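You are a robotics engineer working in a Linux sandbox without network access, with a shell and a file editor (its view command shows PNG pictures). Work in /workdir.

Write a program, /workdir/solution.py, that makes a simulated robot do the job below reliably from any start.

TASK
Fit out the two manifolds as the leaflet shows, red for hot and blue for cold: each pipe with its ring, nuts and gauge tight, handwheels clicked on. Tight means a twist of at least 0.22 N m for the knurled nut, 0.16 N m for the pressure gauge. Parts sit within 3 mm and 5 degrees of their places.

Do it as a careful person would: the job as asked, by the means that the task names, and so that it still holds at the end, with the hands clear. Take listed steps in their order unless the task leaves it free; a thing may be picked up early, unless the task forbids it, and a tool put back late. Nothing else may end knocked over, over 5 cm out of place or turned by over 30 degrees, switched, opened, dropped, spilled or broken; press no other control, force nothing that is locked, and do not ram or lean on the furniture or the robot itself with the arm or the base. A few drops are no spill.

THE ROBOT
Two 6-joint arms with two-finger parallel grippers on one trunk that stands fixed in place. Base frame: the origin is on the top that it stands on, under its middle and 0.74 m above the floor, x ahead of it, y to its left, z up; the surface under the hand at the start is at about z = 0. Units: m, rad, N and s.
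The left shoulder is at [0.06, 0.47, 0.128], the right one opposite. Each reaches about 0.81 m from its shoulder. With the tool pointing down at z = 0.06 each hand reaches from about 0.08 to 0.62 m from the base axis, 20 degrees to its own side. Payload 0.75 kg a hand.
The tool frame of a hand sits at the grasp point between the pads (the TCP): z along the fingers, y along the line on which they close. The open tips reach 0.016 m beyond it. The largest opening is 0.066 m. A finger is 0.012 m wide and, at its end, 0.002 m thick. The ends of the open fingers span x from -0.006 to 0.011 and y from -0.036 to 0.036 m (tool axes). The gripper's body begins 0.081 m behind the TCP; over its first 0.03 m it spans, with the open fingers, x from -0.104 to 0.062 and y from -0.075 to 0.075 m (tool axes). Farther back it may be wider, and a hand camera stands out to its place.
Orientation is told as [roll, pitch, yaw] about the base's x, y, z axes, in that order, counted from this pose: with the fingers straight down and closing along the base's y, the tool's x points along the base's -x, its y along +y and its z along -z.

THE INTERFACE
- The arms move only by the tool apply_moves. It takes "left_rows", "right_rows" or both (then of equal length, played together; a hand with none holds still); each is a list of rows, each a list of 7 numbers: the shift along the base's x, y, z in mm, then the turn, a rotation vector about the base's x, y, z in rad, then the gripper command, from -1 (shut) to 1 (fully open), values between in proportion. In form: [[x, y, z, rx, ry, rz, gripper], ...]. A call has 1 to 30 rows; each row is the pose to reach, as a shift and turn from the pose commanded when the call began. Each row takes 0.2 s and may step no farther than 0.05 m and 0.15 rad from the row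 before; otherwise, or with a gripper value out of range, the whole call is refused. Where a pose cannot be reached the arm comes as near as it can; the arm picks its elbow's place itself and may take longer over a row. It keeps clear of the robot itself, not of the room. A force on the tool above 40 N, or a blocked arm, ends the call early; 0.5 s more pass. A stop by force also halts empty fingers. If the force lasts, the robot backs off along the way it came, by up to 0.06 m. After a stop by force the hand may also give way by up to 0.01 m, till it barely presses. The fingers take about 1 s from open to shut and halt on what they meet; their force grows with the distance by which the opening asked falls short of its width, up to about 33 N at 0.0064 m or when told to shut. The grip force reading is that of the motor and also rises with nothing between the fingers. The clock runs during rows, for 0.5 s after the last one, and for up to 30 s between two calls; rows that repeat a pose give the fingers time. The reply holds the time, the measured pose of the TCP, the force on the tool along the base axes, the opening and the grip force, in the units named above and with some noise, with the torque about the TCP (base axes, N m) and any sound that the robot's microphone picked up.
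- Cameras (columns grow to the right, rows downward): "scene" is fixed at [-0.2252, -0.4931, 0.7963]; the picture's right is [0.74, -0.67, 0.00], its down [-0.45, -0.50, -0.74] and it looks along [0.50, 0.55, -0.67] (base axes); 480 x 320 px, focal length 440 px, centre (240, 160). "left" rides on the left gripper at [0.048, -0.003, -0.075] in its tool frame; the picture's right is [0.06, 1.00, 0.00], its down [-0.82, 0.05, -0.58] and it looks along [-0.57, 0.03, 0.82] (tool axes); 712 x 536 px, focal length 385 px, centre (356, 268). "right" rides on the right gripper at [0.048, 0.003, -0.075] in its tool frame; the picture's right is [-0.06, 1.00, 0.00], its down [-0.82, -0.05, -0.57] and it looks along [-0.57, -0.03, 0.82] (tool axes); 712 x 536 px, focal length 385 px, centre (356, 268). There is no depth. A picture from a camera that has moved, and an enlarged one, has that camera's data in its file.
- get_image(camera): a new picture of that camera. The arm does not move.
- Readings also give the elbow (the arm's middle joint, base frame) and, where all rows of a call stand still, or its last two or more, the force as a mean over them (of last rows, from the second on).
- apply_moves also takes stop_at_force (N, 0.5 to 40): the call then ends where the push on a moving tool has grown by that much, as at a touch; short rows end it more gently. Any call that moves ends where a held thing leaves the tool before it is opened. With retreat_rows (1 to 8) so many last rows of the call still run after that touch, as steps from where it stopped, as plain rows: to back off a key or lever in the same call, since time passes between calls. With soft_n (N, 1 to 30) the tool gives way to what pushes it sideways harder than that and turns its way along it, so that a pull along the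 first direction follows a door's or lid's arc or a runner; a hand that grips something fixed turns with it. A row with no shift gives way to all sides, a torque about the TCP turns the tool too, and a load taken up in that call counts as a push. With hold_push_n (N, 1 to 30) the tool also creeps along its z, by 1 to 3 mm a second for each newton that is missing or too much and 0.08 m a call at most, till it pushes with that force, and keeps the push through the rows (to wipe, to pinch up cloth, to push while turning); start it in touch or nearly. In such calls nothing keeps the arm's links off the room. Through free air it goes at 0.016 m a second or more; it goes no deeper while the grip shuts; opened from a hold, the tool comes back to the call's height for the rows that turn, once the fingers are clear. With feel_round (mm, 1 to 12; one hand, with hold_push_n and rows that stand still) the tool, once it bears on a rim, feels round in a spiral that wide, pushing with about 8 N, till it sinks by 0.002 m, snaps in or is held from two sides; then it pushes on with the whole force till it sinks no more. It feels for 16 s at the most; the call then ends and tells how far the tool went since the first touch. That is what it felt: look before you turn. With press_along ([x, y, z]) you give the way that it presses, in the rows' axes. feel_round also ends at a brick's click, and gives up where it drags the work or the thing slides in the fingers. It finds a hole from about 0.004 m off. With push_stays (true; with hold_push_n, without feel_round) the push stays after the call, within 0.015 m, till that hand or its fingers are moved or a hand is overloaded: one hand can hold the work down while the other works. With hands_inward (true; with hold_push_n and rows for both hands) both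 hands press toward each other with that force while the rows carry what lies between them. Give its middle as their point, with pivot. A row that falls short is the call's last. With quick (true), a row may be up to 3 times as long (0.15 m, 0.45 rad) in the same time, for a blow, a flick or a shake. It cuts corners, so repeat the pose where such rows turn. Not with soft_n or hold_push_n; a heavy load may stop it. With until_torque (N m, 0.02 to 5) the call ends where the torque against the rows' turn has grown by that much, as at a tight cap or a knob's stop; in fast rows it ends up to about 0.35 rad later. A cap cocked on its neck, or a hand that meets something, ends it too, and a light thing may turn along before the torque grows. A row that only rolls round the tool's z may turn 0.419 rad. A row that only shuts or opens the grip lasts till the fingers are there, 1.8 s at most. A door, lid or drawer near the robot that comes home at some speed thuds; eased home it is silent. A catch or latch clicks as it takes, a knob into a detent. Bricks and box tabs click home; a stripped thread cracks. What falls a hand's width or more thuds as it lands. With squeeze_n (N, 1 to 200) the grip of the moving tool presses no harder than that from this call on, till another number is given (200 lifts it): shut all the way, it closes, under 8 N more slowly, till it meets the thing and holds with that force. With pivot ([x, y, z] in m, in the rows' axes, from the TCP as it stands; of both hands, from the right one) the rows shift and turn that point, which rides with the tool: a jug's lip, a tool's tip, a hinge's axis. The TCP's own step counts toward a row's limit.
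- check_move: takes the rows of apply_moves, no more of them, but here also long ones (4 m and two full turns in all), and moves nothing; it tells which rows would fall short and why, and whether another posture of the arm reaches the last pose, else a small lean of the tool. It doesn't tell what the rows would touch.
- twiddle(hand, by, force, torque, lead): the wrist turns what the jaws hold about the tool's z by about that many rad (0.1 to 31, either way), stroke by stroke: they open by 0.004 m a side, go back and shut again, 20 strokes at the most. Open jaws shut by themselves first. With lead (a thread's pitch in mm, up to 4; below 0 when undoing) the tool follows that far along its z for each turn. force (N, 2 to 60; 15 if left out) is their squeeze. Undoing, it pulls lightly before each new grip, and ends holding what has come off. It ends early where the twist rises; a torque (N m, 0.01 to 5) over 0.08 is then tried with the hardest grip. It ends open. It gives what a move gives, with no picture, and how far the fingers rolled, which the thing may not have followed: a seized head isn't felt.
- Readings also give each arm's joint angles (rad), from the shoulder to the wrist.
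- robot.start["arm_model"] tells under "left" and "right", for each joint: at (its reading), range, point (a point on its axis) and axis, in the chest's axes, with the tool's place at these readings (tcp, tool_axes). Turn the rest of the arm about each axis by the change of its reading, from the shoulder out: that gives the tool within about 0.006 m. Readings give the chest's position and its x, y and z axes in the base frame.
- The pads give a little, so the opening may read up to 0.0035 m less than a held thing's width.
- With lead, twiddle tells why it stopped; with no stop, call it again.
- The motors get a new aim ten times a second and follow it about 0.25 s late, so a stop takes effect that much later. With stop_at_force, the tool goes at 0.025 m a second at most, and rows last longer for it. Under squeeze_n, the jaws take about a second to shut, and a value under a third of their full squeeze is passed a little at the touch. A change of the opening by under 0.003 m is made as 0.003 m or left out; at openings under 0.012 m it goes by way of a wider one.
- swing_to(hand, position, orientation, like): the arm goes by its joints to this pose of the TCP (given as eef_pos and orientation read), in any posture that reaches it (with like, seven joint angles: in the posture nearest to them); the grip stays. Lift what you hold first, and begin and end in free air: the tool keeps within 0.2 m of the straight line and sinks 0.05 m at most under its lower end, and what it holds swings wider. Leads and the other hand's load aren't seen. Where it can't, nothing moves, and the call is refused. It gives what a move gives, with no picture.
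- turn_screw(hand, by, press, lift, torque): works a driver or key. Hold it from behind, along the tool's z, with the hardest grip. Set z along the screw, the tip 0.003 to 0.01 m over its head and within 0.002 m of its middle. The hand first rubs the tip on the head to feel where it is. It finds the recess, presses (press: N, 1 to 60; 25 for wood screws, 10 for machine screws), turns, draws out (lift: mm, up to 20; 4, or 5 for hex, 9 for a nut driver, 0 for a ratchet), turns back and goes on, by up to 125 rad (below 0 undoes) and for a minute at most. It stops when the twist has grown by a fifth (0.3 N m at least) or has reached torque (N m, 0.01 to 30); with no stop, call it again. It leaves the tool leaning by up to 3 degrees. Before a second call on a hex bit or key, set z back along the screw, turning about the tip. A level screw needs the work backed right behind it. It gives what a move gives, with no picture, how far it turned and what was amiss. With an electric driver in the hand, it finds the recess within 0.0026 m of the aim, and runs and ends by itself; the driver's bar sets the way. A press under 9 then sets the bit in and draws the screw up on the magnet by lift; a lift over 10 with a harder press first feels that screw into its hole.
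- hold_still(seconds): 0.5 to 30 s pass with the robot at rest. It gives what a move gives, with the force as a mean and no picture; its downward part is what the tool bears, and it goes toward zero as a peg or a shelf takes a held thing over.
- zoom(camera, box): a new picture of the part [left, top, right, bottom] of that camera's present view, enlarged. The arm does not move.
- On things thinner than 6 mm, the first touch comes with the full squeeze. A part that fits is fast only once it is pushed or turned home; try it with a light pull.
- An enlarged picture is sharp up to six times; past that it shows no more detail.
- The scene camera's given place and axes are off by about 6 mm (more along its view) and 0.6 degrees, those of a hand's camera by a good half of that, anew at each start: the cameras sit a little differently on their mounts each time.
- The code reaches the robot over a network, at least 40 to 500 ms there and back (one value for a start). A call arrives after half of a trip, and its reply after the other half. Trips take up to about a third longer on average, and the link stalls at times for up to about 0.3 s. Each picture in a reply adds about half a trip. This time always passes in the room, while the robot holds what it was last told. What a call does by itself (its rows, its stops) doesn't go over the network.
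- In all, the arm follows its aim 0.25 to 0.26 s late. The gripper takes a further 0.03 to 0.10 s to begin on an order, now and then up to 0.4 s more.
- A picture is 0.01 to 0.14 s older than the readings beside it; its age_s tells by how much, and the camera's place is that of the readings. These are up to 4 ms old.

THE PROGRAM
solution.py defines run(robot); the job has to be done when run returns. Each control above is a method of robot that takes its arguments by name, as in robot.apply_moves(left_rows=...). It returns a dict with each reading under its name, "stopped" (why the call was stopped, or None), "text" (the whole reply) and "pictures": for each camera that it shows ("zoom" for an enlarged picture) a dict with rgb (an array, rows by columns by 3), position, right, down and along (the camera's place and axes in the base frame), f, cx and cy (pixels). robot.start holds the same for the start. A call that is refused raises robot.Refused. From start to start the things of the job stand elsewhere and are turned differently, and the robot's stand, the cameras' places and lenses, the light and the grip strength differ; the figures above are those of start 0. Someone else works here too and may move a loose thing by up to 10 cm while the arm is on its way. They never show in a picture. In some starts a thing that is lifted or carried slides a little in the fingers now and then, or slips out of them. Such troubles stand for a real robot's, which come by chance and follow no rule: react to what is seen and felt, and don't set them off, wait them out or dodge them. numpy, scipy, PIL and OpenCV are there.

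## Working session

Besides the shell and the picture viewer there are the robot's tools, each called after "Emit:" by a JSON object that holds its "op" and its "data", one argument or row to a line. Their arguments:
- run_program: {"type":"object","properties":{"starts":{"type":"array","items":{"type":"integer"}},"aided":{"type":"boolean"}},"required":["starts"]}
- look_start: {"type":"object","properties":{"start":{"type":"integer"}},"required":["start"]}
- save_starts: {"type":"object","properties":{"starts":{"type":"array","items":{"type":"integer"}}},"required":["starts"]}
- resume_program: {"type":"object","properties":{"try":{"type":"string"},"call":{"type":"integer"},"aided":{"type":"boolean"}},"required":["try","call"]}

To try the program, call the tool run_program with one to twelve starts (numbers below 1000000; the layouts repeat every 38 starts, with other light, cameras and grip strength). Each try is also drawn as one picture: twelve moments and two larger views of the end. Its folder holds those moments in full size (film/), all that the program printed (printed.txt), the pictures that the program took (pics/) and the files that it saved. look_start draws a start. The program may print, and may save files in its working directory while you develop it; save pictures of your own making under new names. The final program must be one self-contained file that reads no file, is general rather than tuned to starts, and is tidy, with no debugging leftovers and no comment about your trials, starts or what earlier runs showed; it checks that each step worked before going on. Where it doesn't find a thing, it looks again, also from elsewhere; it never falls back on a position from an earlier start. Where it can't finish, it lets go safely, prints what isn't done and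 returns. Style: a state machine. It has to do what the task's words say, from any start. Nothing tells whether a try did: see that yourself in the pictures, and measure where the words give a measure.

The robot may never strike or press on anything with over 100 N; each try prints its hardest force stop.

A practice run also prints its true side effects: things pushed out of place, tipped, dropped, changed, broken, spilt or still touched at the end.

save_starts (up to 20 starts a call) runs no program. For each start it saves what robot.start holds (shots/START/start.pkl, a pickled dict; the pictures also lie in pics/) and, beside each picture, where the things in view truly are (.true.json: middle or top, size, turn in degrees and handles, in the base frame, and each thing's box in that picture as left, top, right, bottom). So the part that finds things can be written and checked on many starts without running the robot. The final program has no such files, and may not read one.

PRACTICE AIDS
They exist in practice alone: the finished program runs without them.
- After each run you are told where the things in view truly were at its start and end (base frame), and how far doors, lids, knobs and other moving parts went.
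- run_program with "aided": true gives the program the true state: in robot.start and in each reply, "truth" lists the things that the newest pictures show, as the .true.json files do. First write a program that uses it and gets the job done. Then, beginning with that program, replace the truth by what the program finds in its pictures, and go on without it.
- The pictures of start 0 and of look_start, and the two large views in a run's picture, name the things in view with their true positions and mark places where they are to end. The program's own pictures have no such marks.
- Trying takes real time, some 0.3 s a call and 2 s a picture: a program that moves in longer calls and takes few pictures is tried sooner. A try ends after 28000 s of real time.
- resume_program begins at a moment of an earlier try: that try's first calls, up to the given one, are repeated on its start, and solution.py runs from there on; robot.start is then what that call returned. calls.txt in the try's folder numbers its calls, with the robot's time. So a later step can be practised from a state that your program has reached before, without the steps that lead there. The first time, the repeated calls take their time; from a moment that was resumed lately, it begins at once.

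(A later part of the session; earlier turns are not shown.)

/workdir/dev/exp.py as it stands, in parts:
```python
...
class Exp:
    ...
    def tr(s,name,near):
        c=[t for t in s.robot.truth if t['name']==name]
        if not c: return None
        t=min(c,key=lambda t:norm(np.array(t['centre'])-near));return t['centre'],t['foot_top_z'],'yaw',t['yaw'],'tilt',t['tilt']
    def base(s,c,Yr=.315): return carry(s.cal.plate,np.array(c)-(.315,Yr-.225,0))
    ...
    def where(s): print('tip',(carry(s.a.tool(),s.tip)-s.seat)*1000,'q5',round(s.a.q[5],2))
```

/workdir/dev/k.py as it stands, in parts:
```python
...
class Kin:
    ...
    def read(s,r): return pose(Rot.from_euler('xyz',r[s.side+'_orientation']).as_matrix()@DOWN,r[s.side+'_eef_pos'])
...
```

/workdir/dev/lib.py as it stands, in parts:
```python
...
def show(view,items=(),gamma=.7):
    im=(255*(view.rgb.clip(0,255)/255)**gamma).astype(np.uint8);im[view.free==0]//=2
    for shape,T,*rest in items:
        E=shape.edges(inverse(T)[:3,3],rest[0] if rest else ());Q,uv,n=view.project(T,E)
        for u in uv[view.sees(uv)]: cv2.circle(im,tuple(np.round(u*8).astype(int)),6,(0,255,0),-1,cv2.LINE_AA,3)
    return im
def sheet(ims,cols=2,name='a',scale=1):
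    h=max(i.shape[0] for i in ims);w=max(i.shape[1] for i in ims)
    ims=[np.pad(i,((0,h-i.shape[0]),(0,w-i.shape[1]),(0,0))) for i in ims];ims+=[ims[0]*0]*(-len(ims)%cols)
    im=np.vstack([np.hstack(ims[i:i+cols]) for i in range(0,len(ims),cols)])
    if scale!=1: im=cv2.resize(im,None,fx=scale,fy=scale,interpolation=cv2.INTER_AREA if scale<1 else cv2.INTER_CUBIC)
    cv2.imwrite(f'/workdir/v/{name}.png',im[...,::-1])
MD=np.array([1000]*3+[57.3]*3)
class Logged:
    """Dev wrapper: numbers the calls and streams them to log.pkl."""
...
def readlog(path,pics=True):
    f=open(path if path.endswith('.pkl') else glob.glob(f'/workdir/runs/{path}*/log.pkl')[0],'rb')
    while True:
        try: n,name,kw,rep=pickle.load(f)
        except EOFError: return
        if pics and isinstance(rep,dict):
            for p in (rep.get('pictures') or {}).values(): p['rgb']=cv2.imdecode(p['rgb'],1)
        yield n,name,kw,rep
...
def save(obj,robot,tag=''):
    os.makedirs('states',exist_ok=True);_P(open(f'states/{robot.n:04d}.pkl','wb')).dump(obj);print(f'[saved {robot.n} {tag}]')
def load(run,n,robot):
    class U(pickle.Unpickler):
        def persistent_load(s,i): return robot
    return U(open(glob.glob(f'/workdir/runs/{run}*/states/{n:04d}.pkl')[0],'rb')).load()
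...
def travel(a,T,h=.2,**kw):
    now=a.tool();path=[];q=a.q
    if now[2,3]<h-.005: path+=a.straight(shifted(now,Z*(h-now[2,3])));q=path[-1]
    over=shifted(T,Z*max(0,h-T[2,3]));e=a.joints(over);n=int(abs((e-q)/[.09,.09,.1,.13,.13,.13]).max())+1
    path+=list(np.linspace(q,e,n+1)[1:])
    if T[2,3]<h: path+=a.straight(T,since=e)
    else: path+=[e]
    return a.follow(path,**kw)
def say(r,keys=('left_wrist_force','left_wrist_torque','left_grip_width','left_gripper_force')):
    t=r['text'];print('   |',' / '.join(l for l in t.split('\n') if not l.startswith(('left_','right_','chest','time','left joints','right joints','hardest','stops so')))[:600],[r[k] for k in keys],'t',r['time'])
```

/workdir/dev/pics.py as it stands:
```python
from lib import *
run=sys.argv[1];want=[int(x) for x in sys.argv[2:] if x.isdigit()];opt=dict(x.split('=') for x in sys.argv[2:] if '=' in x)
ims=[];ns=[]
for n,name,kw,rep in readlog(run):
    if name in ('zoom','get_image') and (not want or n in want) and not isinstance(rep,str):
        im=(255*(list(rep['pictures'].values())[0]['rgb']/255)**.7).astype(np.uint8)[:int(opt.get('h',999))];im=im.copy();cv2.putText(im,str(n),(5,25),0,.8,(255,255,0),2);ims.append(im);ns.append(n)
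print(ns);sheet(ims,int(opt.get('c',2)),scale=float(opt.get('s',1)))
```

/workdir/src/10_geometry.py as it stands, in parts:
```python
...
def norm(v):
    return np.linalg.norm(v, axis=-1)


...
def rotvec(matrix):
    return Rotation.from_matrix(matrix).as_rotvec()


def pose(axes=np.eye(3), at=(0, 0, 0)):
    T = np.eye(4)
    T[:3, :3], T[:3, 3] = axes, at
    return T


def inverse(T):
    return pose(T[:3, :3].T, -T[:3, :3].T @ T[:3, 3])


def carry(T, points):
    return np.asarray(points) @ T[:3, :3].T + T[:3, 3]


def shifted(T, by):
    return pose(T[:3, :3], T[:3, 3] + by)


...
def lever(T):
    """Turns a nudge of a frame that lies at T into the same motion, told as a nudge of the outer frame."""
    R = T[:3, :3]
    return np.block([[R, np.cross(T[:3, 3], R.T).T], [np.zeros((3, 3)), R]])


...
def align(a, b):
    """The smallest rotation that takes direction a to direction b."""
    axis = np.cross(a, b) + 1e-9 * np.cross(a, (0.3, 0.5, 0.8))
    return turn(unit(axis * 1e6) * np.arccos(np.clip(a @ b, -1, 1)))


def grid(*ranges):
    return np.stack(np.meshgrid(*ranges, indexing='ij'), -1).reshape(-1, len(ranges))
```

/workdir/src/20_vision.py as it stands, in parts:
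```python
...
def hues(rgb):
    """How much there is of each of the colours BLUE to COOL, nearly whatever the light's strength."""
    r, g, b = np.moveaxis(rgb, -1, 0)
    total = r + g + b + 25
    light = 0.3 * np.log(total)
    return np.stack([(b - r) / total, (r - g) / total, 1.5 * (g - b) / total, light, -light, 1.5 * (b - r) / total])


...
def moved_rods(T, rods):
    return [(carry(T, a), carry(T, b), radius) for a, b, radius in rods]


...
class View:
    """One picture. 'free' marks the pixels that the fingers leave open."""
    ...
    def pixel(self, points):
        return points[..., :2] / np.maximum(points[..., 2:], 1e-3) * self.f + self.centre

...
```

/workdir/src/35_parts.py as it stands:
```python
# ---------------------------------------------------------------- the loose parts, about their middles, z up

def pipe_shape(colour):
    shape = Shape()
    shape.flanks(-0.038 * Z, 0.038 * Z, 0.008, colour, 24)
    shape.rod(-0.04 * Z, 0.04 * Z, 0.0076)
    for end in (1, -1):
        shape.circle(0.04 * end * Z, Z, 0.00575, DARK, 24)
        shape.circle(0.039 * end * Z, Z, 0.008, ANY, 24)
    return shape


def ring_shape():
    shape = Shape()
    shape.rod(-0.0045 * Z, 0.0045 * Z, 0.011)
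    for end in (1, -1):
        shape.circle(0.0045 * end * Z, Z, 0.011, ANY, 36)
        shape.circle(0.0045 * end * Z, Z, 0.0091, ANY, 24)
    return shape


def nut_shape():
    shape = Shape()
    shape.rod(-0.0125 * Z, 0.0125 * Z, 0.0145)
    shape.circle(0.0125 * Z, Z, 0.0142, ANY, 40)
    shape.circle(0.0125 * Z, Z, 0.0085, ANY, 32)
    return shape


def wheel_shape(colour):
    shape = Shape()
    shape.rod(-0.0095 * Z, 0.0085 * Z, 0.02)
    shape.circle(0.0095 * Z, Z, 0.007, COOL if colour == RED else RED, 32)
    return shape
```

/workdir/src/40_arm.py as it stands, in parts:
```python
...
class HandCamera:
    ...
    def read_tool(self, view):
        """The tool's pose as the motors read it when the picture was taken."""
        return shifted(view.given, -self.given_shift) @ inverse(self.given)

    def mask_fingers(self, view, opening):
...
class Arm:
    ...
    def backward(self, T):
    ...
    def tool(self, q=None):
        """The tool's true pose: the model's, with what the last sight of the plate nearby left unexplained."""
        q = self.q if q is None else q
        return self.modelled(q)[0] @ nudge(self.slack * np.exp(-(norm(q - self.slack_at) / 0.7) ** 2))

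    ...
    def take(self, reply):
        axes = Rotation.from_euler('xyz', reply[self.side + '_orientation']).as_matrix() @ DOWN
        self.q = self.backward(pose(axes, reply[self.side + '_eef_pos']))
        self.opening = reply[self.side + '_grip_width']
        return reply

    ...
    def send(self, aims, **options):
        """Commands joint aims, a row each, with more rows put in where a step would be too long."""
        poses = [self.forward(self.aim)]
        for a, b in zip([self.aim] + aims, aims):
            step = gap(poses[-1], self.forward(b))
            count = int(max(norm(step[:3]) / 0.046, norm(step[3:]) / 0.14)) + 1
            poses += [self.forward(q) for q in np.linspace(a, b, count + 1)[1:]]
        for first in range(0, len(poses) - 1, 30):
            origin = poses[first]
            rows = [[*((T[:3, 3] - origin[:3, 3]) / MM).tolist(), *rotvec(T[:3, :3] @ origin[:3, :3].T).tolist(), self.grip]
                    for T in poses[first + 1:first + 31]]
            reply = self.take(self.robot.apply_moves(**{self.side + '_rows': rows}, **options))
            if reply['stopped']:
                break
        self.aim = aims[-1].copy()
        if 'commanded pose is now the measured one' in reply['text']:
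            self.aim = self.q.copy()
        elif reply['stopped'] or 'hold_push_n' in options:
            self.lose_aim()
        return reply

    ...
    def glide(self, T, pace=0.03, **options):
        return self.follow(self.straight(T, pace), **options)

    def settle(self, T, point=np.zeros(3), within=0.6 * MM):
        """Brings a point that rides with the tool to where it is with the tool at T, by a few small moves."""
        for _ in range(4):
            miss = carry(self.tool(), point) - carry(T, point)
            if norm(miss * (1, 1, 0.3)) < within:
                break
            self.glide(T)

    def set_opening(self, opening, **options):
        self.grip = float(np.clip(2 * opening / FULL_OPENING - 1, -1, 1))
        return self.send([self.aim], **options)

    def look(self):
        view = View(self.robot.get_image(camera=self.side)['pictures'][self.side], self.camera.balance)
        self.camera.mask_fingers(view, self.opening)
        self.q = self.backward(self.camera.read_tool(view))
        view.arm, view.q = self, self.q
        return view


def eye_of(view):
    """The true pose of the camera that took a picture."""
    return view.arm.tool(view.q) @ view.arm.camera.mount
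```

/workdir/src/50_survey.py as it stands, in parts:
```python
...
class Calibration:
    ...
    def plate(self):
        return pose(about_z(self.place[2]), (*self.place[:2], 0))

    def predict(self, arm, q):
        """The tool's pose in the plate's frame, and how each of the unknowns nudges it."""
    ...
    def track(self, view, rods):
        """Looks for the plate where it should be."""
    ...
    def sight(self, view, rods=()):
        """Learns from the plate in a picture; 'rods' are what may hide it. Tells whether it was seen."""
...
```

Emit:
{"op": "resume_program", "data": {
  "try": "011_start0",
  "call": 58,
  "aided": true
}}

```text
start 0: the program ran to its end; ended at 247 s after 46 calls; force stops 0; side effects: none; picture: runs/013_start0/film.png
truly, at the start (base frame, m): pipe stub middle [0.265, 0.315, 0.044], turned -90.0 degrees; copper ring middle [0.214, 0.367, 0.005], turned -176.0 degrees; pipe stub middle [0.385, 0.315, 0.044], turned -90.0 degrees; copper ring middle [0.262, 0.271, 0.005], turned -174.0 degrees; pipe stub middle [0.445, 0.315, 0.044], turned -90.0 degrees; copper ring middle [0.099, 0.284, 0.005], turned 104.0 degrees; pipe stub middle [0.325, 0.315, 0.044], turned -90.0 degrees; copper ring middle [0.499, 0.126, 0.005], turned -166.0 degrees; knurled nut middle [0.114, -0.122, 0.013], turned -5.0 degrees; knurled nut middle [0.409, -0.127, 0.013], turned -133.0 degrees; knurled nut middle [0.167, -0.053, 0.013], turned -20.0 degrees; knurled nut middle [0.494, -0.293, 0.013], turned 101.0 degrees; valve handwheel middle [0.143, 0.104, 0.01], turned 97.0 degrees; valve handwheel middle [0.451, 0.021, 0.01], turned -101.0 degrees; pressure gauge middle [0.312, -0.114, 0.019], turned 99.0 degrees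; subpanel cover middle [0.403, -0.46, 0.016], turned -180.0 degrees
truly, at the end (base frame, m): pipe stub middle [0.36, 0.12, 0.1], turned -90.0 degrees; pipe stub middle [0.385, 0.315, 0.044], turned -90.0 degrees; copper ring middle [0.262, 0.271, 0.005], turned -174.0 degrees; pipe stub middle [0.445, 0.315, 0.044], turned -90.0 degrees; copper ring middle [0.099, 0.284, 0.005], turned 104.0 degrees; pipe stub middle [0.325, 0.315, 0.044], turned -90.0 degrees; copper ring middle [0.499, 0.126, 0.005], turned -166.0 degrees; knurled nut middle [0.114, -0.122, 0.013], turned -5.0 degrees; knurled nut middle [0.409, -0.127, 0.013], turned -133.0 degrees; knurled nut middle [0.361, 0.12, 0.086], turned 101.0 degrees; knurled nut middle [0.494, -0.293, 0.013], turned 101.0 degrees; valve handwheel middle [0.143, 0.104, 0.01], turned 97.0 degrees; valve handwheel middle [0.451, 0.021, 0.01], turned -101.0 degrees; pressure gauge middle [0.312, -0.114, 0.019], turned 99.0 degrees; leaflet middle [0.634, 0.071, 0.133], turned -93.0 degrees; subpanel cover middle [0.403, -0.46, 0.016], turned -180.0 degrees
 [-0.05 -0.04 -0.67  0.06 -0.05 -0.03]
tip [ 0.2  -0.46  4.08] q5 -0.8
[saved 71 over]
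   |  [[2.7, -1.5, 6.3], [0.21, 0.25, -0.01], 0.0209, 33.0] t 118.4
tip [ 0.37 -0.83 -2.93] q5 -0.8
   |  [[1.9, -2.6, 7.2], [0.25, 0.25, -0.01], 0.0209, 33.1] t 119.5
tip [ 0.25 -0.94 -8.94] q5 -0.8
([0.359, 0.118, 0.135], [0.13, 0.14], 'yaw', -141.0, 'tilt', 0)
   |  [[2.2, -2.5, 6.1], [0.19, 0.27, 0.04], 0.0209, 33.1] t 121.5
tip [ -0.54  -0.3  -31.44] q5 -0.8
   |  [[1.2, -2.5, 6.2], [0.25, 0.29, -0.04], 0.0209, 32.5] t 123.1
tip [ -0.36  -0.27 -50.14] q5 -0.8
   |  [[2.6, -2.1, 5.7], [0.23, 0.2, -0.01], 0.0209, 33.3] t 124.2
tip [  0.02  -0.11 -58.38] q5 -0.8
   |  [[5.5, -6.4, 18.3], [0.46, 0.27, -0.09], 0.0209, 33.5] t 125.4
tip [  0.43  -0.18 -60.  ] q5 -0.8
([0.36, 0.119, 0.085], [0.08, 0.089], 'yaw', -141.0, 'tilt', 0)
   |  [[2.7, -2.0, 5.5], [0.3, 0.16, -0.02], 0.0338, 0.1] t 127.0
([0.36, 0.119, 0.085], [0.08, 0.089], 'yaw', -141.0, 'tilt', 0) ([0.36, 0.119, 0.1], [0.06, 0.141], 'yaw', -90.0, 'tilt', 2)
[saved 83 ring on]
fit 0.9861111111111112 71 [-1.13 -0.96  3.6  -0.14 -0.05 -0.  ]
at [ 0.68  0.56 -0.63 -0.07 -0.11 -0.12]
[saved 87 before grip]
   |  [[0.7, 0.2, 5.9], [0.12, -0.04, -0.01], 0.0317, 33.1] t 141.4
   |  [[4.3, -21.1, 0.2], [0.06, -0.04, -0.03], 0.0317, 33.1] t 143.8
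inhand 1.0 [-0.03  0.92  0.41  0.41 -0.08 -0.  ] [-0.01  0.02  6.79] [ -0.36  -0.22 -57.3 ]
[saved 91 held]
True [ 0.06 -0.11 -0.7   0.06 -0.05 -0.03]
tip [-0.14 -0.08  5.06] q5 -0.79
[saved 94 over]
   |  [[2.8, -1.7, 5.3], [0.21, 0.28, 0.03], 0.0317, 33.4] t 153.7
tip [  0.44   0.   -10.17] q5 -0.79
   |  [[5.9, -6.1, 10.2], [0.28, 0.25, -0.01], 0.0315, 33.6] t 155.1
tip [  0.71  -0.34 -17.51] q5 -0.79
([0.364, 0.12, 0.133], [0.119, 0.146], 'yaw', 52.0, 'tilt', 2)
   |  [[8.4, -9.2, 19.6], [0.23, 0.29, -0.02], 0.0312, 32.9] t 156.9
tip [  1.57  -1.75 -20.49] q5 -0.79
   |  [[1.1, -3.7, 26.7], [0.19, -0.06, -0.04], 0.0312, 33.4] t 158.6
tip [  0.56  -4.32 -25.63] q5 -0.79
   |  [[4.8, -7.9, 18.1], [0.31, 0.15, -0.13], 0.0312, 33.4] t 160.6
tip [ -2.05  -0.2  -73.46] q5 -0.79
   |  [[15.3, -19.7, -2.7], [0.39, 0.23, -0.09], 0.0312, 32.7] t 162.0
tip [ -1.84  -0.07 -73.18] q5 -0.79
([0.361, 0.12, 0.088], [0.075, 0.1], 'yaw', 44.0, 'tilt', 0)
[saved 102 nut down]
   | fingers rolled: 5.376 / strokes: 7 [[-2.6, 4.7, 2.4], [0.08, -0.06, -0.06], 0.0659, 0.1] t 246.6
tip [ -4.12  -4.4  -86.86] q5 3.06
([0.361, 0.12, 0.086], [0.074, 0.099], 'yaw', 101.0, 'tilt', 0)
[saved 104 twiddled]
```

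```bash
cd /workdir/dev; cut -c1-220 ../runs/013_start0/printed.txt | head -36; python3 pics.py 013 c=3 s=.7 h=400
```

```text
fit 0.8333333333333334 65 [-2.56  0.6  -0.06  0.01  0.02  0.  ]
at [ 0.14 -0.25  0.32  0.11  0.04 -0.07]
[saved 63 before grip]
   |  [[2.0, -2.3, 10.2], [0.25, 0.25, -0.05], 0.0209, 32.8] t 106.4
   |  [[0.0, -1.2, -5.7], [-0.12, -0.31, 0.0], 0.0209, 32.8] t 108.5
inhand 0.42857142857142855 [ 1.18 -0.01 -1.94  0.36  0.16  0.  ] [-0.26  0.94 14.22] [ -0.19  -0.31 -57.3 ]
[saved 67 held]
True [-0.05 -0.04 -0.67  0.06 -0.05 -0.03]
tip [ 0.2  -0.46  4.08] q5 -0.8
[saved 71 over]
   |  [[2.7, -1.5, 6.3], [0.21, 0.25, -0.01], 0.0209, 33.0] t 118.4
tip [ 0.37 -0.83 -2.93] q5 -0.8
   |  [[1.9, -2.6, 7.2], [0.25, 0.25, -0.01], 0.0209, 33.1] t 119.5
tip [ 0.25 -0.94 -8.94] q5 -0.8
([0.359, 0.118, 0.135], [0.13, 0.14], 'yaw', -141.0, 'tilt', 0)
   |  [[2.2, -2.5, 6.1], [0.19, 0.27, 0.04], 0.0209, 33.1] t 121.5
tip [ -0.54  -0.3  -31.44] q5 -0.8
   |  [[1.2, -2.5, 6.2], [0.25, 0.29, -0.04], 0.0209, 32.5] t 123.1
tip [ -0.36  -0.27 -50.14] q5 -0.8
   |  [[2.6, -2.1, 5.7], [0.23, 0.2, -0.01], 0.0209, 33.3] t 124.2
tip [  0.02  -0.11 -58.38] q5 -0.8
   |  [[5.5, -6.4, 18.3], [0.46, 0.27, -0.09], 0.0209, 33.5] t 125.4
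tip [  0.43  -0.18 -60.  ] q5 -0.8
([0.36, 0.119, 0.085], [0.08, 0.089], 'yaw', -141.0, 'tilt', 0)
   |  [[2.7, -2.0, 5.5], [0.3, 0.16, -0.02], 0.0338, 0.1] t 127.0
([0.36, 0.119, 0.085], [0.08, 0.089], 'yaw', -141.0, 'tilt', 0) ([0.36, 0.119, 0.1], [0.06, 0.141], 'yaw', -90.0, 'tilt', 2)
[saved 83 ring on]
fit 0.9861111111111112 71 [-1.13 -0.96  3.6  -0.14 -0.05 -0.  ]
at [ 0.68  0.56 -0.63 -0.07 -0.11 -0.12]
[saved 87 before grip]
   |  [[0.7, 0.2, 5.9], [0.12, -0.04, -0.01], 0.0317, 33.1] t 141.4
   |  [[4.3, -21.1, 0.2], [0.06, -0.04, -0.03], 0.0317, 33.1] t 143.8
inhand 1.0 [-0.03  0.92  0.41  0.41 -0.08 -0.  ] [-0.01  0.02  6.79] [ -0.36  -0.22 -57.3 ]
[saved 91 held]
True [ 0.06 -0.11 -0.7   0.06 -0.05 -0.03]
tip [-0.14 -0.08  5.06] q5 -0.79
[61, 66, 67, 69, 74, 79, 82, 85, 90, 91, 93, 97, 102, 104]
```

View /workdir/v/a.png

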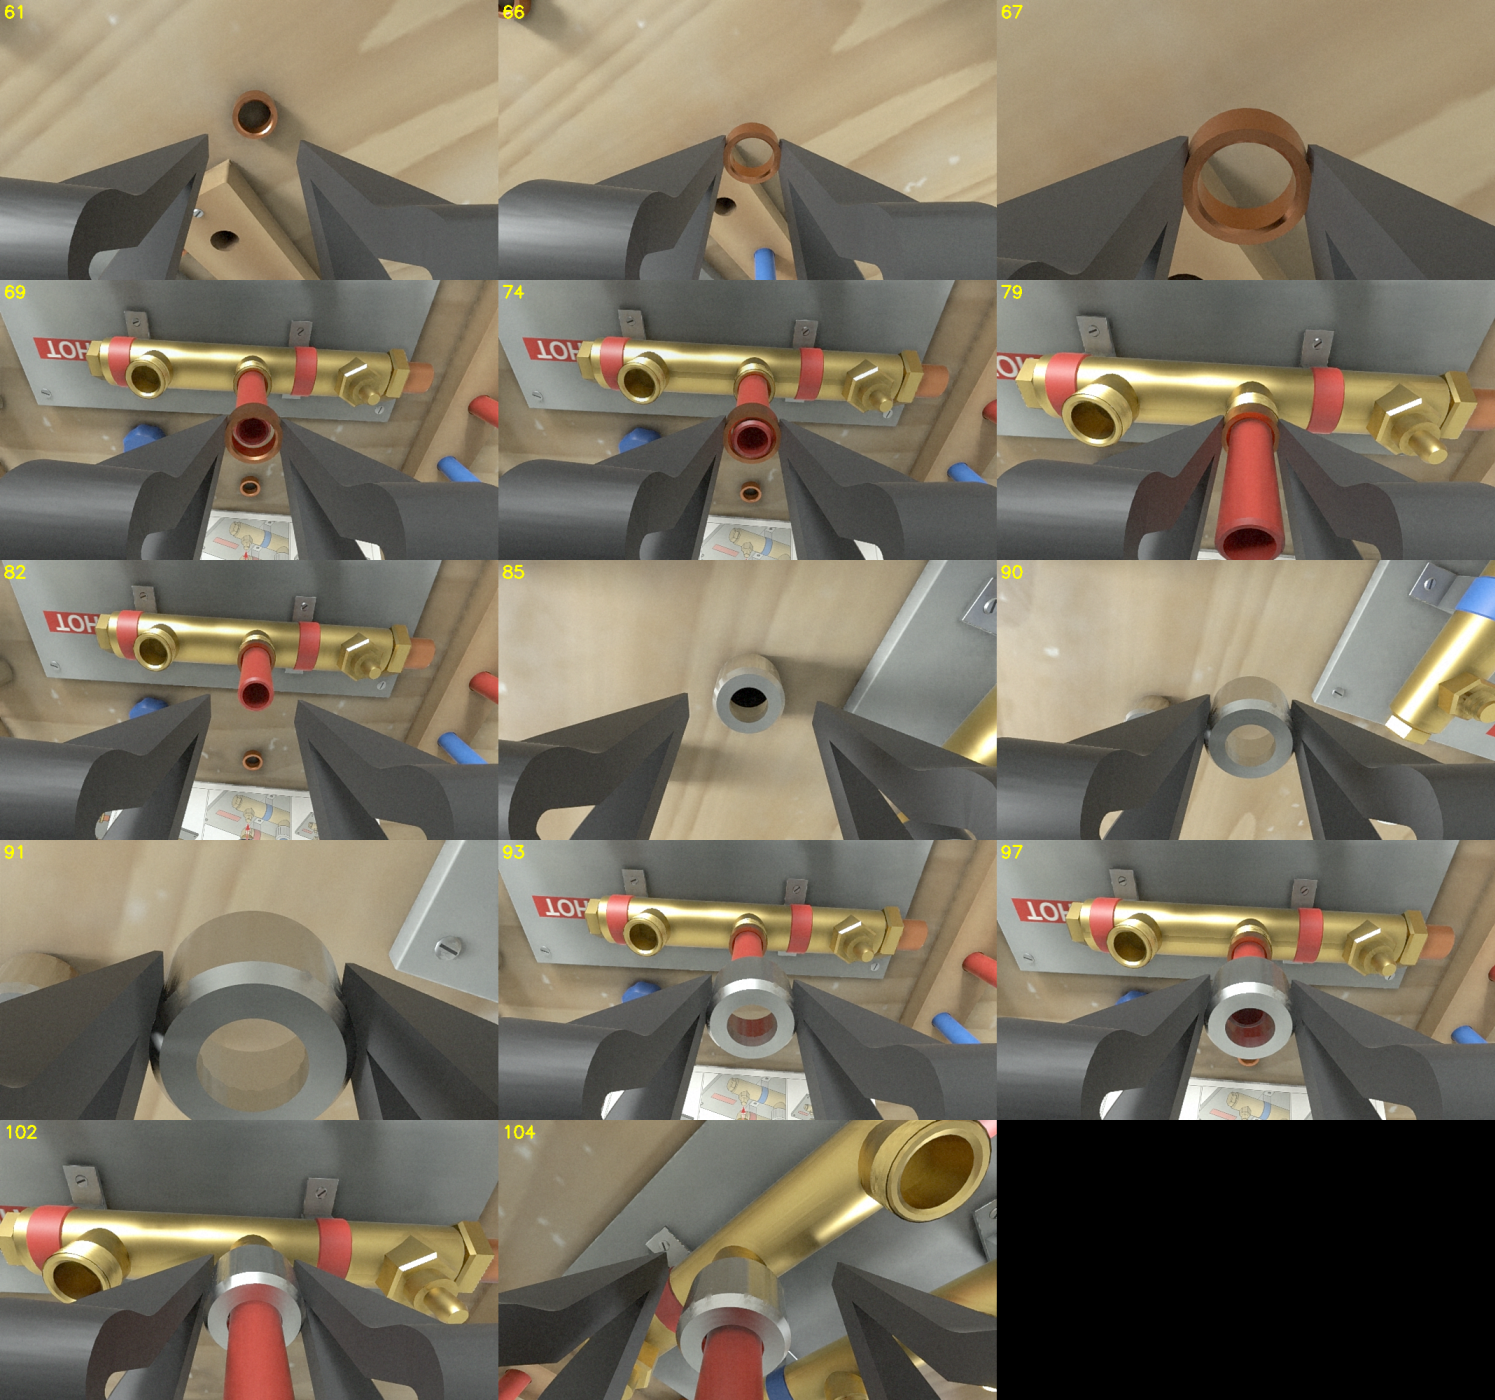

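```bash
cd /workdir/dev
cat > t3.py <<'EOF'
from lib import *
from exp import *
from scipy.optimize import minimize
def views(run,a,want):
    for n,name,kw,rep in readlog(run):
        if isinstance(rep,str): continue
        if 'left_eef_pos' in rep: a.take(rep)
        if n in want:
            v=View(list(rep['pictures'].values())[0]);v.arm=a;v.q=a.backward(a.camera.read_tool(v));yield n,v
def profile(v,c,z,rs,opt=None):
    E=inverse(eye_of(v));t=np.linspace(0,2*np.pi,90,endpoint=False);d=np.c_[np.cos(t),np.sin(t),0*t];H=cv2.GaussianBlur(v.rgb,(0,0),1)
    def prof(c,rs):
        P=np.r_[c[:2],z]+rs[None,:,None]*d[:,None];uv=v.pixel(carry(E,P)).astype(np.float32);L=hues(cv2.remap(H,uv,None,1))[:4]
        return np.sqrt(np.sqrt((np.gradient(L,axis=2)**2).sum(0))).mean(0)
    if opt:
        g=grid(np.arange(-3,3.1,.25)*MM,np.arange(-3,3.1,.25)*MM);rr=np.arange(opt-1*MM,opt+1*MM,.1*MM);c=c[:2]+g[np.argmax([prof(c[:2]+k,rr).max() for k in g])]
        g=g/12;c=c+g[np.argmax([prof(c+k,rr).max() for k in g])]
    p=prof(c,rs);pk=[i for i in range(1,len(p)-1) if p[i]>p[i-1] and p[i]>=p[i+1]];pk=sorted(sorted(pk,key=lambda i:-p[i])[:5])
    return c,[(round(float(rs[i]*1000),2),round(float(p[i]),2)) for i in pk]
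arms,cal,_=load('010_start0',22,None);a=arms[0];e=Exp(None,arms,cal)
for run,n,c,z,opt,z2 in (('010_start0',25,(.265,.315),.084,.00575,[.083]),('010_start0',28,(.262,.271),.009,.011,[.008,0]),('010_start0',25,(.262,.271),.009,.011,[]),('013',61,(.214,.367),.009,.011,[0]),('010_start0',31,(.167,-.053),.025,.0144,[.023,.016,.002]),('013',85,(.167,-.053),.025,.0144,[]),('010_start0',34,(.143,.104),.019,.007,[.018,.016]),
   ('011',31,(.269,.12),.080,.0103,[.079,.078]),('011',25,(.269,.19),.094,.0034,[]),('011',28,(.269,-.025),.079,.0053,[])):
    for n,v in views(run,a,[n]):
        c,p=profile(v,e.base((*c,0)),z,np.arange(2,24,.05)*MM,opt);print(run,n,z,carry(inverse(cal.plate),np.r_[c,0])[:2]*1000,p)
        for zz in z2: print('     ',zz,profile(v,c,zz,np.arange(2,24,.05)*MM)[1])
EOF
python3 t3.py
```

```text
010_start0 25 0.084 [-50.95 225.35] [(4.45, 0.09), (5.3, 0.09), (5.85, 0.21), (6.95, 0.12), (7.55, 0.1)]
      0.083 [(4.75, 0.09), (4.85, 0.09), (5.55, 0.15), (6.45, 0.09), (7.95, 0.16)]
010_start0 28 0.009 [-54.26 180.29] [(4.55, 0.11), (8.0, 0.14), (8.6, 0.13), (9.25, 0.19), (11.25, 0.17)]
      0.008 [(4.95, 0.11), (5.45, 0.1), (8.45, 0.22), (8.95, 0.1), (11.65, 0.11)]
      0 [(5.45, 0.1), (5.65, 0.1), (6.1, 0.11), (8.55, 0.14), (11.25, 0.13)]
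010_start0 25 0.009 [-54.2  180.29] [(3.65, 0.08), (6.65, 0.07), (7.55, 0.07), (7.7, 0.08), (10.0, 0.11)]
013 61 0.009 [-102.33  275.54] [(7.15, 0.09), (9.55, 0.09), (9.8, 0.1), (9.9, 0.1), (10.05, 0.09)]
      0 [(7.25, 0.09), (7.4, 0.09), (8.0, 0.08), (8.35, 0.08), (10.65, 0.08)]
010_start0 31 0.025 [-148.79 -146.24] [(2.25, 0.08), (2.65, 0.08), (2.85, 0.08), (8.75, 0.15), (14.9, 0.1)]
      0.023 [(2.15, 0.13), (2.7, 0.1), (3.0, 0.09), (3.1, 0.09), (8.05, 0.13)]
      0.016 [(2.25, 0.1), (2.95, 0.1), (3.3, 0.1), (4.0, 0.09), (5.3, 0.14)]
      0.002 [(6.85, 0.06), (6.95, 0.06), (10.55, 0.06), (12.05, 0.09), (12.2, 0.09)]
013 85 0.025 [-148.84 -146.22] [(2.55, 0.06), (3.8, 0.05), (5.05, 0.05), (8.55, 0.13), (14.75, 0.08)]
010_start0 34 0.019 [-173.     10.76] [(6.9, 0.14), (7.4, 0.15), (19.35, 0.07), (19.75, 0.08), (20.15, 0.09)]
      0.018 [(6.5, 0.1), (6.9, 0.09), (7.2, 0.09), (7.35, 0.09), (7.9, 0.11)]
      0.016 [(5.75, 0.08), (8.95, 0.09), (20.95, 0.07), (21.5, 0.09), (22.4, 0.07)]
011 31 0.08 [-45.92  28.33] [(7.2, 0.11), (9.65, 0.16), (11.1, 0.19), (11.95, 0.1), (12.5, 0.14)]
      0.079 [(8.25, 0.17), (8.45, 0.16), (8.95, 0.1), (11.75, 0.22), (12.05, 0.28)]
      0.078 [(8.05, 0.15), (8.35, 0.14), (8.95, 0.12), (11.1, 0.13), (11.35, 0.15)]
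011 25 0.094 [-47.1   98.64] [(3.35, 0.2), (3.9, 0.07), (4.25, 0.07), (5.05, 0.06), (15.55, 0.07)]
011 28 0.079 [ -45.02 -116.66] [(5.1, 0.19), (12.45, 0.06), (19.9, 0.07), (20.0, 0.06), (20.7, 0.07)]
```

```bash
cd /workdir/dev; cat > t4.py <<'EOF'
from lib import *
arms,cal,_=load('010_start0',22,None);a=arms[0];ims=[]
for run,lo,hi in (('011',22,58),('013',58,104)):
  for n,name,kw,rep in readlog(run):
    if isinstance(rep,str): continue
    if 'left_eef_pos' in rep: a.take(rep)
    if name in('get_image','zoom'):
        v=View(list(rep['pictures'].values())[0]);a.camera.mask_fingers(v,a.opening);v.arm=a;v.q=a.backward(a.camera.read_tool(v))
        before=cal.predict(a,v.q)[0];f=cal.track(v,())
        if f.found<40: continue
        f=v.fit(MANIFOLDS,f.T,np.diag([.01]*3+[.05]*3),(2,2,1.5));seen=inverse(a.camera.mount@f.T)
        d=np.r_[seen[:3,3]-before[:3,3],rotvec(seen[:3,:3]@before[:3,:3].T)]
        print(n,name,round(f.share,2),f.found,d*MD,(v.q-a.q)*1000,v.f,v.centre,rep['pictures'][list(rep['pictures'])[0]].get('age_s'))
        if n in(24,25,30,31): ims.append(show(v,[(MANIFOLDS,inverse(eye_of(v))@cal.plate)]))
sheet(ims)
EOF
python3 t4.py
```

```text
24 get_image 0.92 206 [ 1.08  1.19 -0.54  0.1  -0.08  0.14] [ 0.62  0.47 -0.87  0.34  1.5   1.37] 385.1 [355.5 267.5] 0.032
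27 get_image 0.89 208 [ 0.84  1.55 -1.89  0.16 -0.08  0.09] [ 1.36  1.74 -2.95 -0.63  2.29  2.07] 385.1 [355.5 267.5] 0.043
30 get_image 0.91 272 [ 0.92  1.68 -0.77  0.11 -0.09  0.17] [ 1.19  1.01 -1.42 -0.6   0.56  3.1 ] 385.1 [355.5 267.5] 0.033
43 get_image 0.87 52 [ 3.   -3.59 -4.45 -0.54  0.59 -0.03] [ 0.13  1.54 -1.96 -0.83  1.62  1.07] 385.1 [355.5 267.5] 0.037
45 get_image 0.89 209 [ 0.11 -0.11  0.63 -0.08 -0.1   0.03] [ 0.27  2.24 -3.42 -1.07  3.22  1.53] 385.1 [355.5 267.5] 0.048
53 get_image 0.84 185 [ 0.54 -0.13  0.89 -0.07 -0.11  0.12] [ 0.49  0.69 -0.41 -0.26  0.18  0.29] 385.1 [355.5 267.5] 0.041
55 get_image 0.85 187 [ 0.69  0.1   0.73 -0.05 -0.1   0.12] [ 0.05  1.   -1.8   0.05  1.33  1.06] 385.1 [355.5 267.5] 0.042
58 get_image 0.83 184 [ 0.24 -0.31  0.54 -0.05 -0.12  0.06] [-0.04  1.92 -3.7  -0.15  4.06  0.91] 385.1 [355.5 267.5] 0.048
69 get_image 0.83 194 [-0.02 -0.24  0.8  -0.1  -0.08  0.04] [-0.01  3.08 -4.34 -0.44  3.44  1.12] 385.1 [355.5 267.5] 0.024
74 get_image 0.82 189 [ 0.09 -0.29  0.74 -0.09 -0.09  0.06] [ 0.56  1.91 -2.47 -0.4   2.6   1.15] 385.1 [355.5 267.5] 0.051
79 get_image 0.75 96 [ 0.92  0.08  0.83 -0.06  0.01  0.12] [ 0.15  0.1  -0.07 -0.58  0.56 -0.09] 385.1 [355.5 267.5] 0.051
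82 get_image 0.88 212 [-0.1  -0.38  0.49 -0.07 -0.09  0.01] [ 0.32  1.13 -2.95  1.11  3.01  1.56] 385.1 [355.5 267.5] 0.021
93 get_image 0.85 203 [-0.18 -0.35  0.95 -0.08 -0.1   0.05] [ 0.51  1.44 -1.54 -0.49  0.43  1.63] 385.1 [355.5 267.5] 0.039
97 get_image 0.82 185 [ 0.15  0.    1.02 -0.08 -0.13  0.09] [ 0.07  1.78 -1.77 -1.04  1.92  0.6 ] 385.1 [355.5 267.5] 0.021
102 get_image 0.68 69 [ 0.97  0.12  0.7  -0.07 -0.12  0.08] [ 0.35  0.81 -1.01 -1.19  0.75  1.19] 385.1 [355.5 267.5] 0.028
104 get_image 0.67 128 [ 1.2   0.04 -0.07  0.17  0.01  0.11] [ 0.05 -0.06 -1.94  0.15  3.5   0.8 ] 385.1 [355.5 267.5] 0.043
```

```bash
cd /workdir
python3 - <<'EOF'
p='src/35_parts.py';s=open(p).read()
s=s.replace("0.00575, DARK","0.0058, DARK").replace("Z, 0.011, ANY","Z, 0.0112, ANY").replace("Z, 0.0091, ANY","Z, 0.0092, ANY").replace("0.0142, ANY","0.01475, ANY").replace("0.0085, ANY","0.0086, ANY").replace("0.007, COOL","0.00715, COOL")
open(p,'w').write(s)
p='src/40_arm.py';s=open(p).read()
s=s.replace("""            count = int(max(norm(step[:3]) / 0.046, norm(step[3:]) / 0.14)) + 1
""","""            widest = 0.4 if np.array_equal(a[:5], b[:5]) else 0.14
            count = int(max(norm(step[:3]) / 0.046, norm(step[3:]) / widest)) + 1
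""")
open(p,'w').write(s)
EOF
cat >> dev/exp.py <<'EOF'
    def roll(s,to,step=.39,**kw):
        a=s.a;n=int(abs(to-a.aim[5])/step)+1
        r=a.send([np.r_[a.aim[:5],x] for x in np.linspace(a.aim[5],to,n+1)[1:]],**kw);say(r);s.where();print('   lag',(a.q-a.aim)*1000);return r
EOF
cat > solution.py <<'EOF'
import sys;sys.path.insert(0,'/workdir/dev')
from exp import *
def run(robot):
    robot=Logged(robot,91);e=load('013_start0',91,robot);a=e.a;cal=e.cal;near=(.361,.12,.1);S=nut_shape()
    R=DOWN;H=e.H;top=carry(cal.plate,(.046,.03,.14))
    travel(a,pose(R,top+[.022,0,.015]-R@carry(H,-.0125*Z)),.2,rest=True);v=a.look();cal.sight(v);E=eye_of(v)
    f=v.fit(S,inverse(a.camera.mount)@H,np.diag([.002,.002,.002,.03,.03,0]));H=a.camera.mount@f.T;print('inhand',f.share,H[:3,3]*1000,H[:3,2]*57.3)
    W=cal.plate@pose(at=(.046,.03,.1));f=v.fit(pipe_shape(RED),inverse(E)@W,lever(pose(at=-.03*Z))@np.diag([.0003,.0003,.0005,.03,.03,0]),(12,10,8,6,4,3,2,2),moved_rods(inverse(W)@a.tool()@H,S.rods));W=E@f.T
    print('pipe',f.share,(carry(W,.04*Z)-top)*1000,e.tr('pipe stub',near),e.tr('knurled nut',near),carry(inverse(cal.plate),(a.tool()@H)[:3,3])+(.315,.09,0))
    e.seat=top=carry(W,.04*Z);R=align(R@H[:3,2],Z)@R;e.tip=carry(H,.0035*Z);T=pose(R,top-R@e.tip)
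    a.glide(shifted(T,.022*Z));e.where();a.glide(shifted(T,.004*Z),.008);e.where();a.settle(shifted(T,.004*Z),e.tip);e.where();a.look();print(e.tr('knurled nut',near),e.tr('pipe stub',near))
    say(a.glide(shifted(T,-.007*Z),.005));e.where();a.look();print(e.tr('knurled nut',near),e.tr('pipe stub',near))
    if (carry(a.tool(),e.tip)-top)[2]>-.004: return
    e.seat=carry(cal.plate,(.046,.03,.089));T=pose(R,e.seat-R@e.tip)
    for dz in (.012,.008,.005,.002,-.001):
        say(a.glide(shifted(T,dz*Z),.008));e.where()
    a.look();print(e.tr('knurled nut',near));save(e,robot,'down')
    for k in range(3):
        r=e.roll(2.8,until_torque=.25);a.look();print(e.tr('knurled nut',near));save(e,robot,'rolled')
        if r['stopped']: break
        a.set_opening(.041);e.roll(-2.8);say(a.set_opening(0));e.where()
EOF
```

```text
(no output)
```

Emit:
{"op": "resume_program", "data": {
  "try": "013_start0",
  "call": 91,
  "aided": true
}}

```text
start 0: the program ran to its end; ended at 197 s after 30 calls; force stops 0; side effects: man nut3 is still touched; picture: runs/014_start0/film.png
truly, at the start (base frame, m): pipe stub middle [0.265, 0.315, 0.044], turned -90.0 degrees; copper ring middle [0.214, 0.367, 0.005], turned -176.0 degrees; pipe stub middle [0.385, 0.315, 0.044], turned -90.0 degrees; copper ring middle [0.262, 0.271, 0.005], turned -174.0 degrees; pipe stub middle [0.445, 0.315, 0.044], turned -90.0 degrees; copper ring middle [0.099, 0.284, 0.005], turned 104.0 degrees; pipe stub middle [0.325, 0.315, 0.044], turned -90.0 degrees; copper ring middle [0.499, 0.126, 0.005], turned -166.0 degrees; knurled nut middle [0.114, -0.122, 0.013], turned -5.0 degrees; knurled nut middle [0.409, -0.127, 0.013], turned -133.0 degrees; knurled nut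 middle [0.167, -0.053, 0.013], turned -20.0 degrees; knurled nut middle [0.494, -0.293, 0.013], turned 101.0 degrees; valve handwheel middle [0.143, 0.104, 0.01], turned 97.0 degrees; valve handwheel middle [0.451, 0.021, 0.01], turned -101.0 degrees; pressure gauge middle [0.312, -0.114, 0.019], turned 99.0 degrees; subpanel cover middle [0.403, -0.46, 0.016], turned -180.0 degrees
truly, at the end (base frame, m): pipe stub middle [0.361, 0.12, 0.1], turned -90.0 degrees; pipe stub middle [0.385, 0.315, 0.044], turned -90.0 degrees; copper ring middle [0.262, 0.271, 0.005], turned -174.0 degrees; pipe stub middle [0.445, 0.315, 0.044], turned -90.0 degrees; copper ring middle [0.099, 0.284, 0.005], turned 104.0 degrees; pipe stub middle [0.325, 0.315, 0.044], turned -90.0 degrees; copper ring middle [0.499, 0.126, 0.005], turned -166.0 degrees; knurled nut middle [0.114, -0.122, 0.013], turned -5.0 degrees; knurled nut middle [0.409, -0.127, 0.013], turned -133.0 degrees; knurled nut middle [0.361, 0.12, 0.083], turned -80.0 degrees; knurled nut middle [0.494, -0.293, 0.013], turned 101.0 degrees; valve handwheel middle [0.143, 0.104, 0.01], turned 97.0 degrees; valve handwheel middle [0.451, 0.021, 0.01], turned -101.0 degrees; pressure gauge middle [0.312, -0.114, 0.019], turned 99.0 degrees; leaflet middle [0.634, 0.071, 0.133], turned -93.0 degrees; subpanel cover middle [0.403, -0.46, 0.016], turned -180.0 degrees
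, 'tilt', 0) [0.38 0.12 0.17]
tip [ 0.75  1.33 21.8 ] q5 -0.81
tip [0.16 1.35 4.12] q5 -0.81
tip [-0.05  0.14  3.87] q5 -0.82
([0.36, 0.119, 0.139], [0.125, 0.152], 'yaw', 54.0, 'tilt', 2) ([0.36, 0.119, 0.1], [0.06, 0.141], 'yaw', -90.0, 'tilt', 2)
   |  [[2.0, -1.4, 5.5], [0.23, 0.27, 0.0], 0.0317, 32.6] t 158.0
tip [-0.17  0.06 -6.42] q5 -0.82
([0.36, 0.119, 0.129], [0.115, 0.142], 'yaw', 54.0, 'tilt', 3) ([0.36, 0.12, 0.1], [0.06, 0.14], 'yaw', -90.0, 'tilt', 1)
   |  [[1.4, -2.4, 5.6], [0.21, 0.27, 0.05], 0.0315, 33.3] t 160.4
tip [-0.91  0.41 12.19] q5 -0.82
   |  [[1.7, -2.8, 5.1], [0.21, 0.28, 0.04], 0.0315, 33.7] t 161.7
tip [-0.78  0.52  7.95] q5 -0.82
   |  [[1.7, -4.3, 8.2], [0.14, 0.37, -0.01], 0.0315, 33.3] t 162.9
tip [-0.58 -0.19  6.75] q5 -0.82
   |  [[2.2, -4.6, 5.6], [0.2, 0.07, -0.03], 0.0315, 32.6] t 164.0
tip [-0.82 -0.62  4.83] q5 -0.82
   |  [[0.1, -1.5, 13.2], [0.16, 0.25, 0.03], 0.0312, 33.3] t 165.2
tip [-0.72 -0.52  3.84] q5 -0.82
([0.362, 0.12, 0.088], [0.074, 0.103], 'yaw', 47.0, 'tilt', 6)
[saved 106 down]
   |  [[-7.4, 6.7, 2.0], [-0.69, -0.06, 0.1], 0.0312, 32.6] t 168.5
tip [-1.33 -0.29 -0.19] q5 2.78
   lag [  0.56   1.75 -10.55 -10.15  12.46 -15.86]
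([0.361, 0.12, 0.087], [0.074, 0.099], 'yaw', -161.0, 'tilt', 0)
[saved 108 rolled]
   |  [[-6.5, 6.7, -0.6], [0.15, 0.08, -0.04], 0.041, 0.0] t 173.8
tip [-1.01  4.9  -4.74] q5 -2.79
   lag [ 1.59  7.63 -3.95  4.55 19.52  7.41]
   |  [[-7.0, 5.8, 1.3], [-0.3, -0.05, 0.0], 0.0321, 33.5] t 175.0
tip [-2.79  3.27 -4.96] q5 -2.8
   |  [[-8.6, 7.2, -0.2], [-0.61, 0.05, 0.15], 0.0319, 33.3] t 179.4
tip [-4.29  1.02 -5.62] q5 2.79
   lag [ -2.32  11.42  -7.29 -10.43  20.06  -6.92]
([0.361, 0.12, 0.085], [0.072, 0.097], 'yaw', -125.0, 'tilt', 0)
[saved 113 rolled]
   |  [[-9.9, 10.1, -3.4], [-0.21, -0.23, -0.04], 0.0409, 0.0] t 184.9
tip [-1.34  4.71 -6.96] q5 -2.8
   lag [ 0.92 11.17 -1.88  4.26 16.07  3.9 ]
   |  [[-6.5, 6.7, 0.3], [-0.33, -0.07, 0.03], 0.0321, 33.2] t 186.1
tip [-2.81  3.38 -6.17] q5 -2.8
   |  [[-7.7, 6.4, 0.3], [-0.67, -0.02, 0.11], 0.0319, 33.1] t 190.3
tip [-3.9   0.81 -6.72] q5 2.79
   lag [ -2.27  12.59  -5.31  -9.72  14.88 -11.92]
([0.361, 0.12, 0.083], [0.071, 0.096], 'yaw', -80.0, 'tilt', 0)
[saved 118 rolled]
   |  [[-6.0, 5.7, -1.3], [0.11, -0.02, -0.08], 0.0409, 0.1] t 196.0
tip [-1.21  4.61 -7.31] q5 -2.8
   lag [-0.74 13.25 -3.86  8.29 17.81  4.94]
   |  [[-8.4, 7.8, -0.2], [-0.22, -0.31, 0.01], 0.0314, 32.7] t 197.2
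tip [-2.74  3.2  -7.3 ] q5 -2.8
```

```bash
cd /workdir/dev; cut -c1-220 ../runs/014_start0/printed.txt | head -16; python3 pics.py 014 c=3 s=.7 h=400
```

```text
inhand 0.8571428571428571 [-0.41  0.03  7.77] [ -2.26   0.19 -57.26]
pipe 0.8256880733944955 [-2.42 -1.11  0.14] ([0.36, 0.119, 0.1], [0.06, 0.141], 'yaw', -90.0, 'tilt', 2) ([0.384, 0.12, 0.165], [0.152, 0.178], 'yaw', 54.0, 'tilt', 0) [0.38 0.12 0.17]
tip [ 0.75  1.33 21.8 ] q5 -0.81
tip [0.16 1.35 4.12] q5 -0.81
tip [-0.05  0.14  3.87] q5 -0.82
([0.36, 0.119, 0.139], [0.125, 0.152], 'yaw', 54.0, 'tilt', 2) ([0.36, 0.119, 0.1], [0.06, 0.141], 'yaw', -90.0, 'tilt', 2)
   |  [[2.0, -1.4, 5.5], [0.23, 0.27, 0.0], 0.0317, 32.6] t 158.0
tip [-0.17  0.06 -6.42] q5 -0.82
([0.36, 0.119, 0.129], [0.115, 0.142], 'yaw', 54.0, 'tilt', 3) ([0.36, 0.12, 0.1], [0.06, 0.14], 'yaw', -90.0, 'tilt', 1)
   |  [[1.4, -2.4, 5.6], [0.21, 0.27, 0.05], 0.0315, 33.3] t 160.4
tip [-0.91  0.41 12.19] q5 -0.82
   |  [[1.7, -2.8, 5.1], [0.21, 0.28, 0.04], 0.0315, 33.7] t 161.7
tip [-0.78  0.52  7.95] q5 -0.82
   |  [[1.7, -4.3, 8.2], [0.14, 0.37, -0.01], 0.0315, 33.3] t 162.9
tip [-0.58 -0.19  6.75] q5 -0.82
   |  [[2.2, -4.6, 5.6], [0.2, 0.07, -0.03], 0.0315, 32.6] t 164.0
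[93, 98, 100, 106, 108, 113, 118]
```

View /workdir/v/a.png

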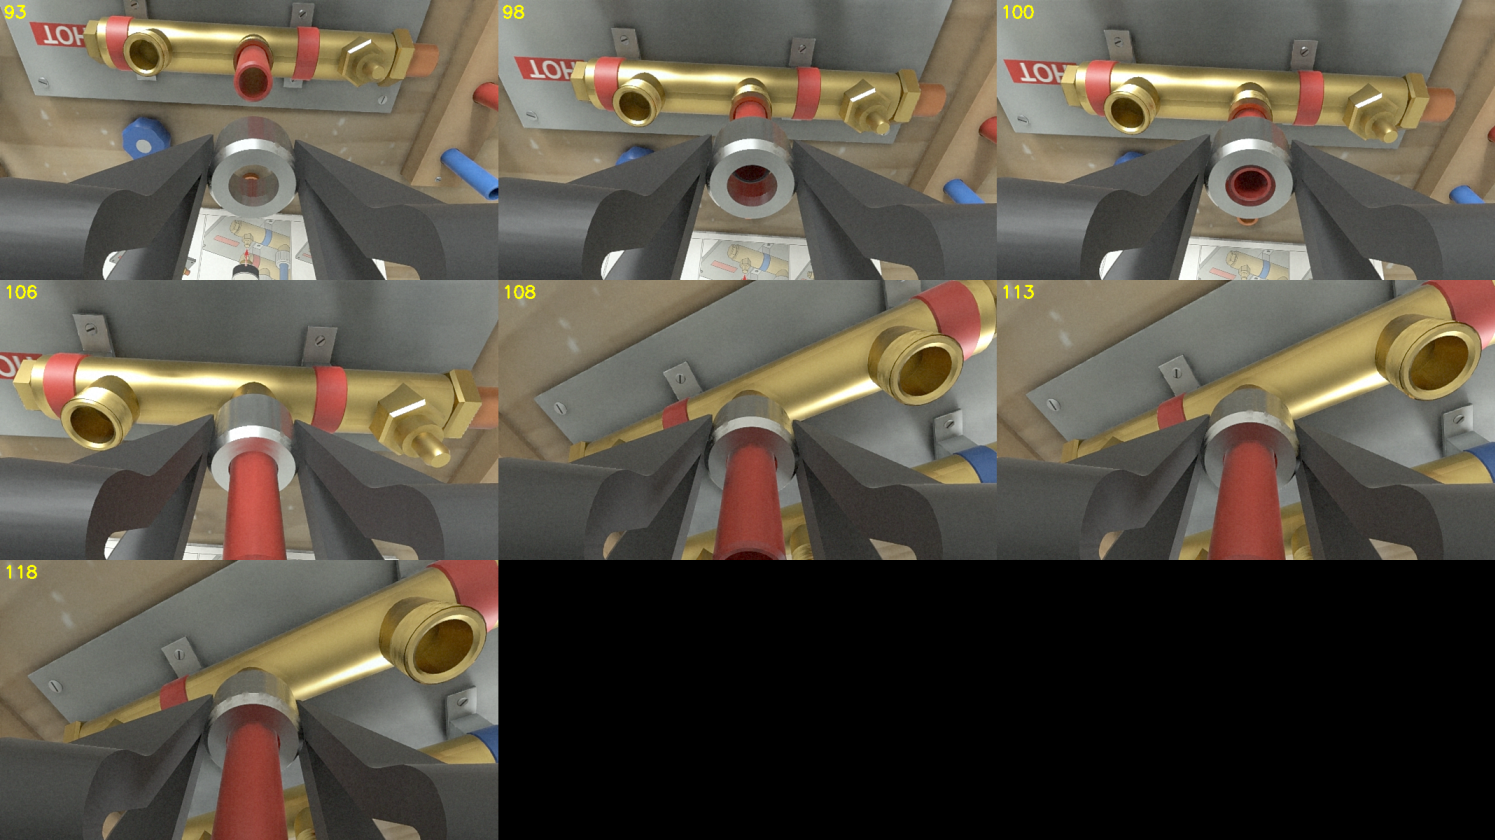

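```bash
cd /workdir
cat > solution.py <<'EOF'
import sys;sys.path.insert(0,'/workdir/dev')
from exp import *
def run(robot):
    robot=Logged(robot,118);e=load('014_start0',118,robot);a=e.a;cal=e.cal;near=(.361,.12,.1);S=nut_shape()
    for k in range(4):
        a.set_opening(.041);a.send([np.r_[a.aim[:5],-2.8]])
        T=a.tool();T=pose(align(T[:3,2],-Z)@T[:3,:3],carry(cal.plate,(.046,.03,.091-.001*k)));a.glide(T);a.settle(T);print(gap(T,a.tool())*MD)
        say(a.set_opening(0));save(e,robot,'gripped')
        r=e.roll(2.8,until_torque=.2);a.look();print(e.tr('knurled nut',near))
        if r['stopped']: break
    save(e,robot,'stopped')
    say(robot.hold_still(seconds=.5))
    for k in range(16):
        r=a.send([a.aim+[0,0,0,0,0,.03]]);print(r['left_wrist_torque'],r['left_joint angles'][6],r['left_grip_width'],r['stopped'],[l for l in r['text'].split('\n') if 'sound' in l or 'heard' in l])
        if k%4==3: a.look();print(e.tr('knurled nut',near))
    a.set_opening(.041);a.glide(shifted(a.tool(),.08*Z),rest=True);a.look();print(e.tr('knurled nut',near),e.tr('pipe stub',near))
EOF
```

```text
(no output)
```

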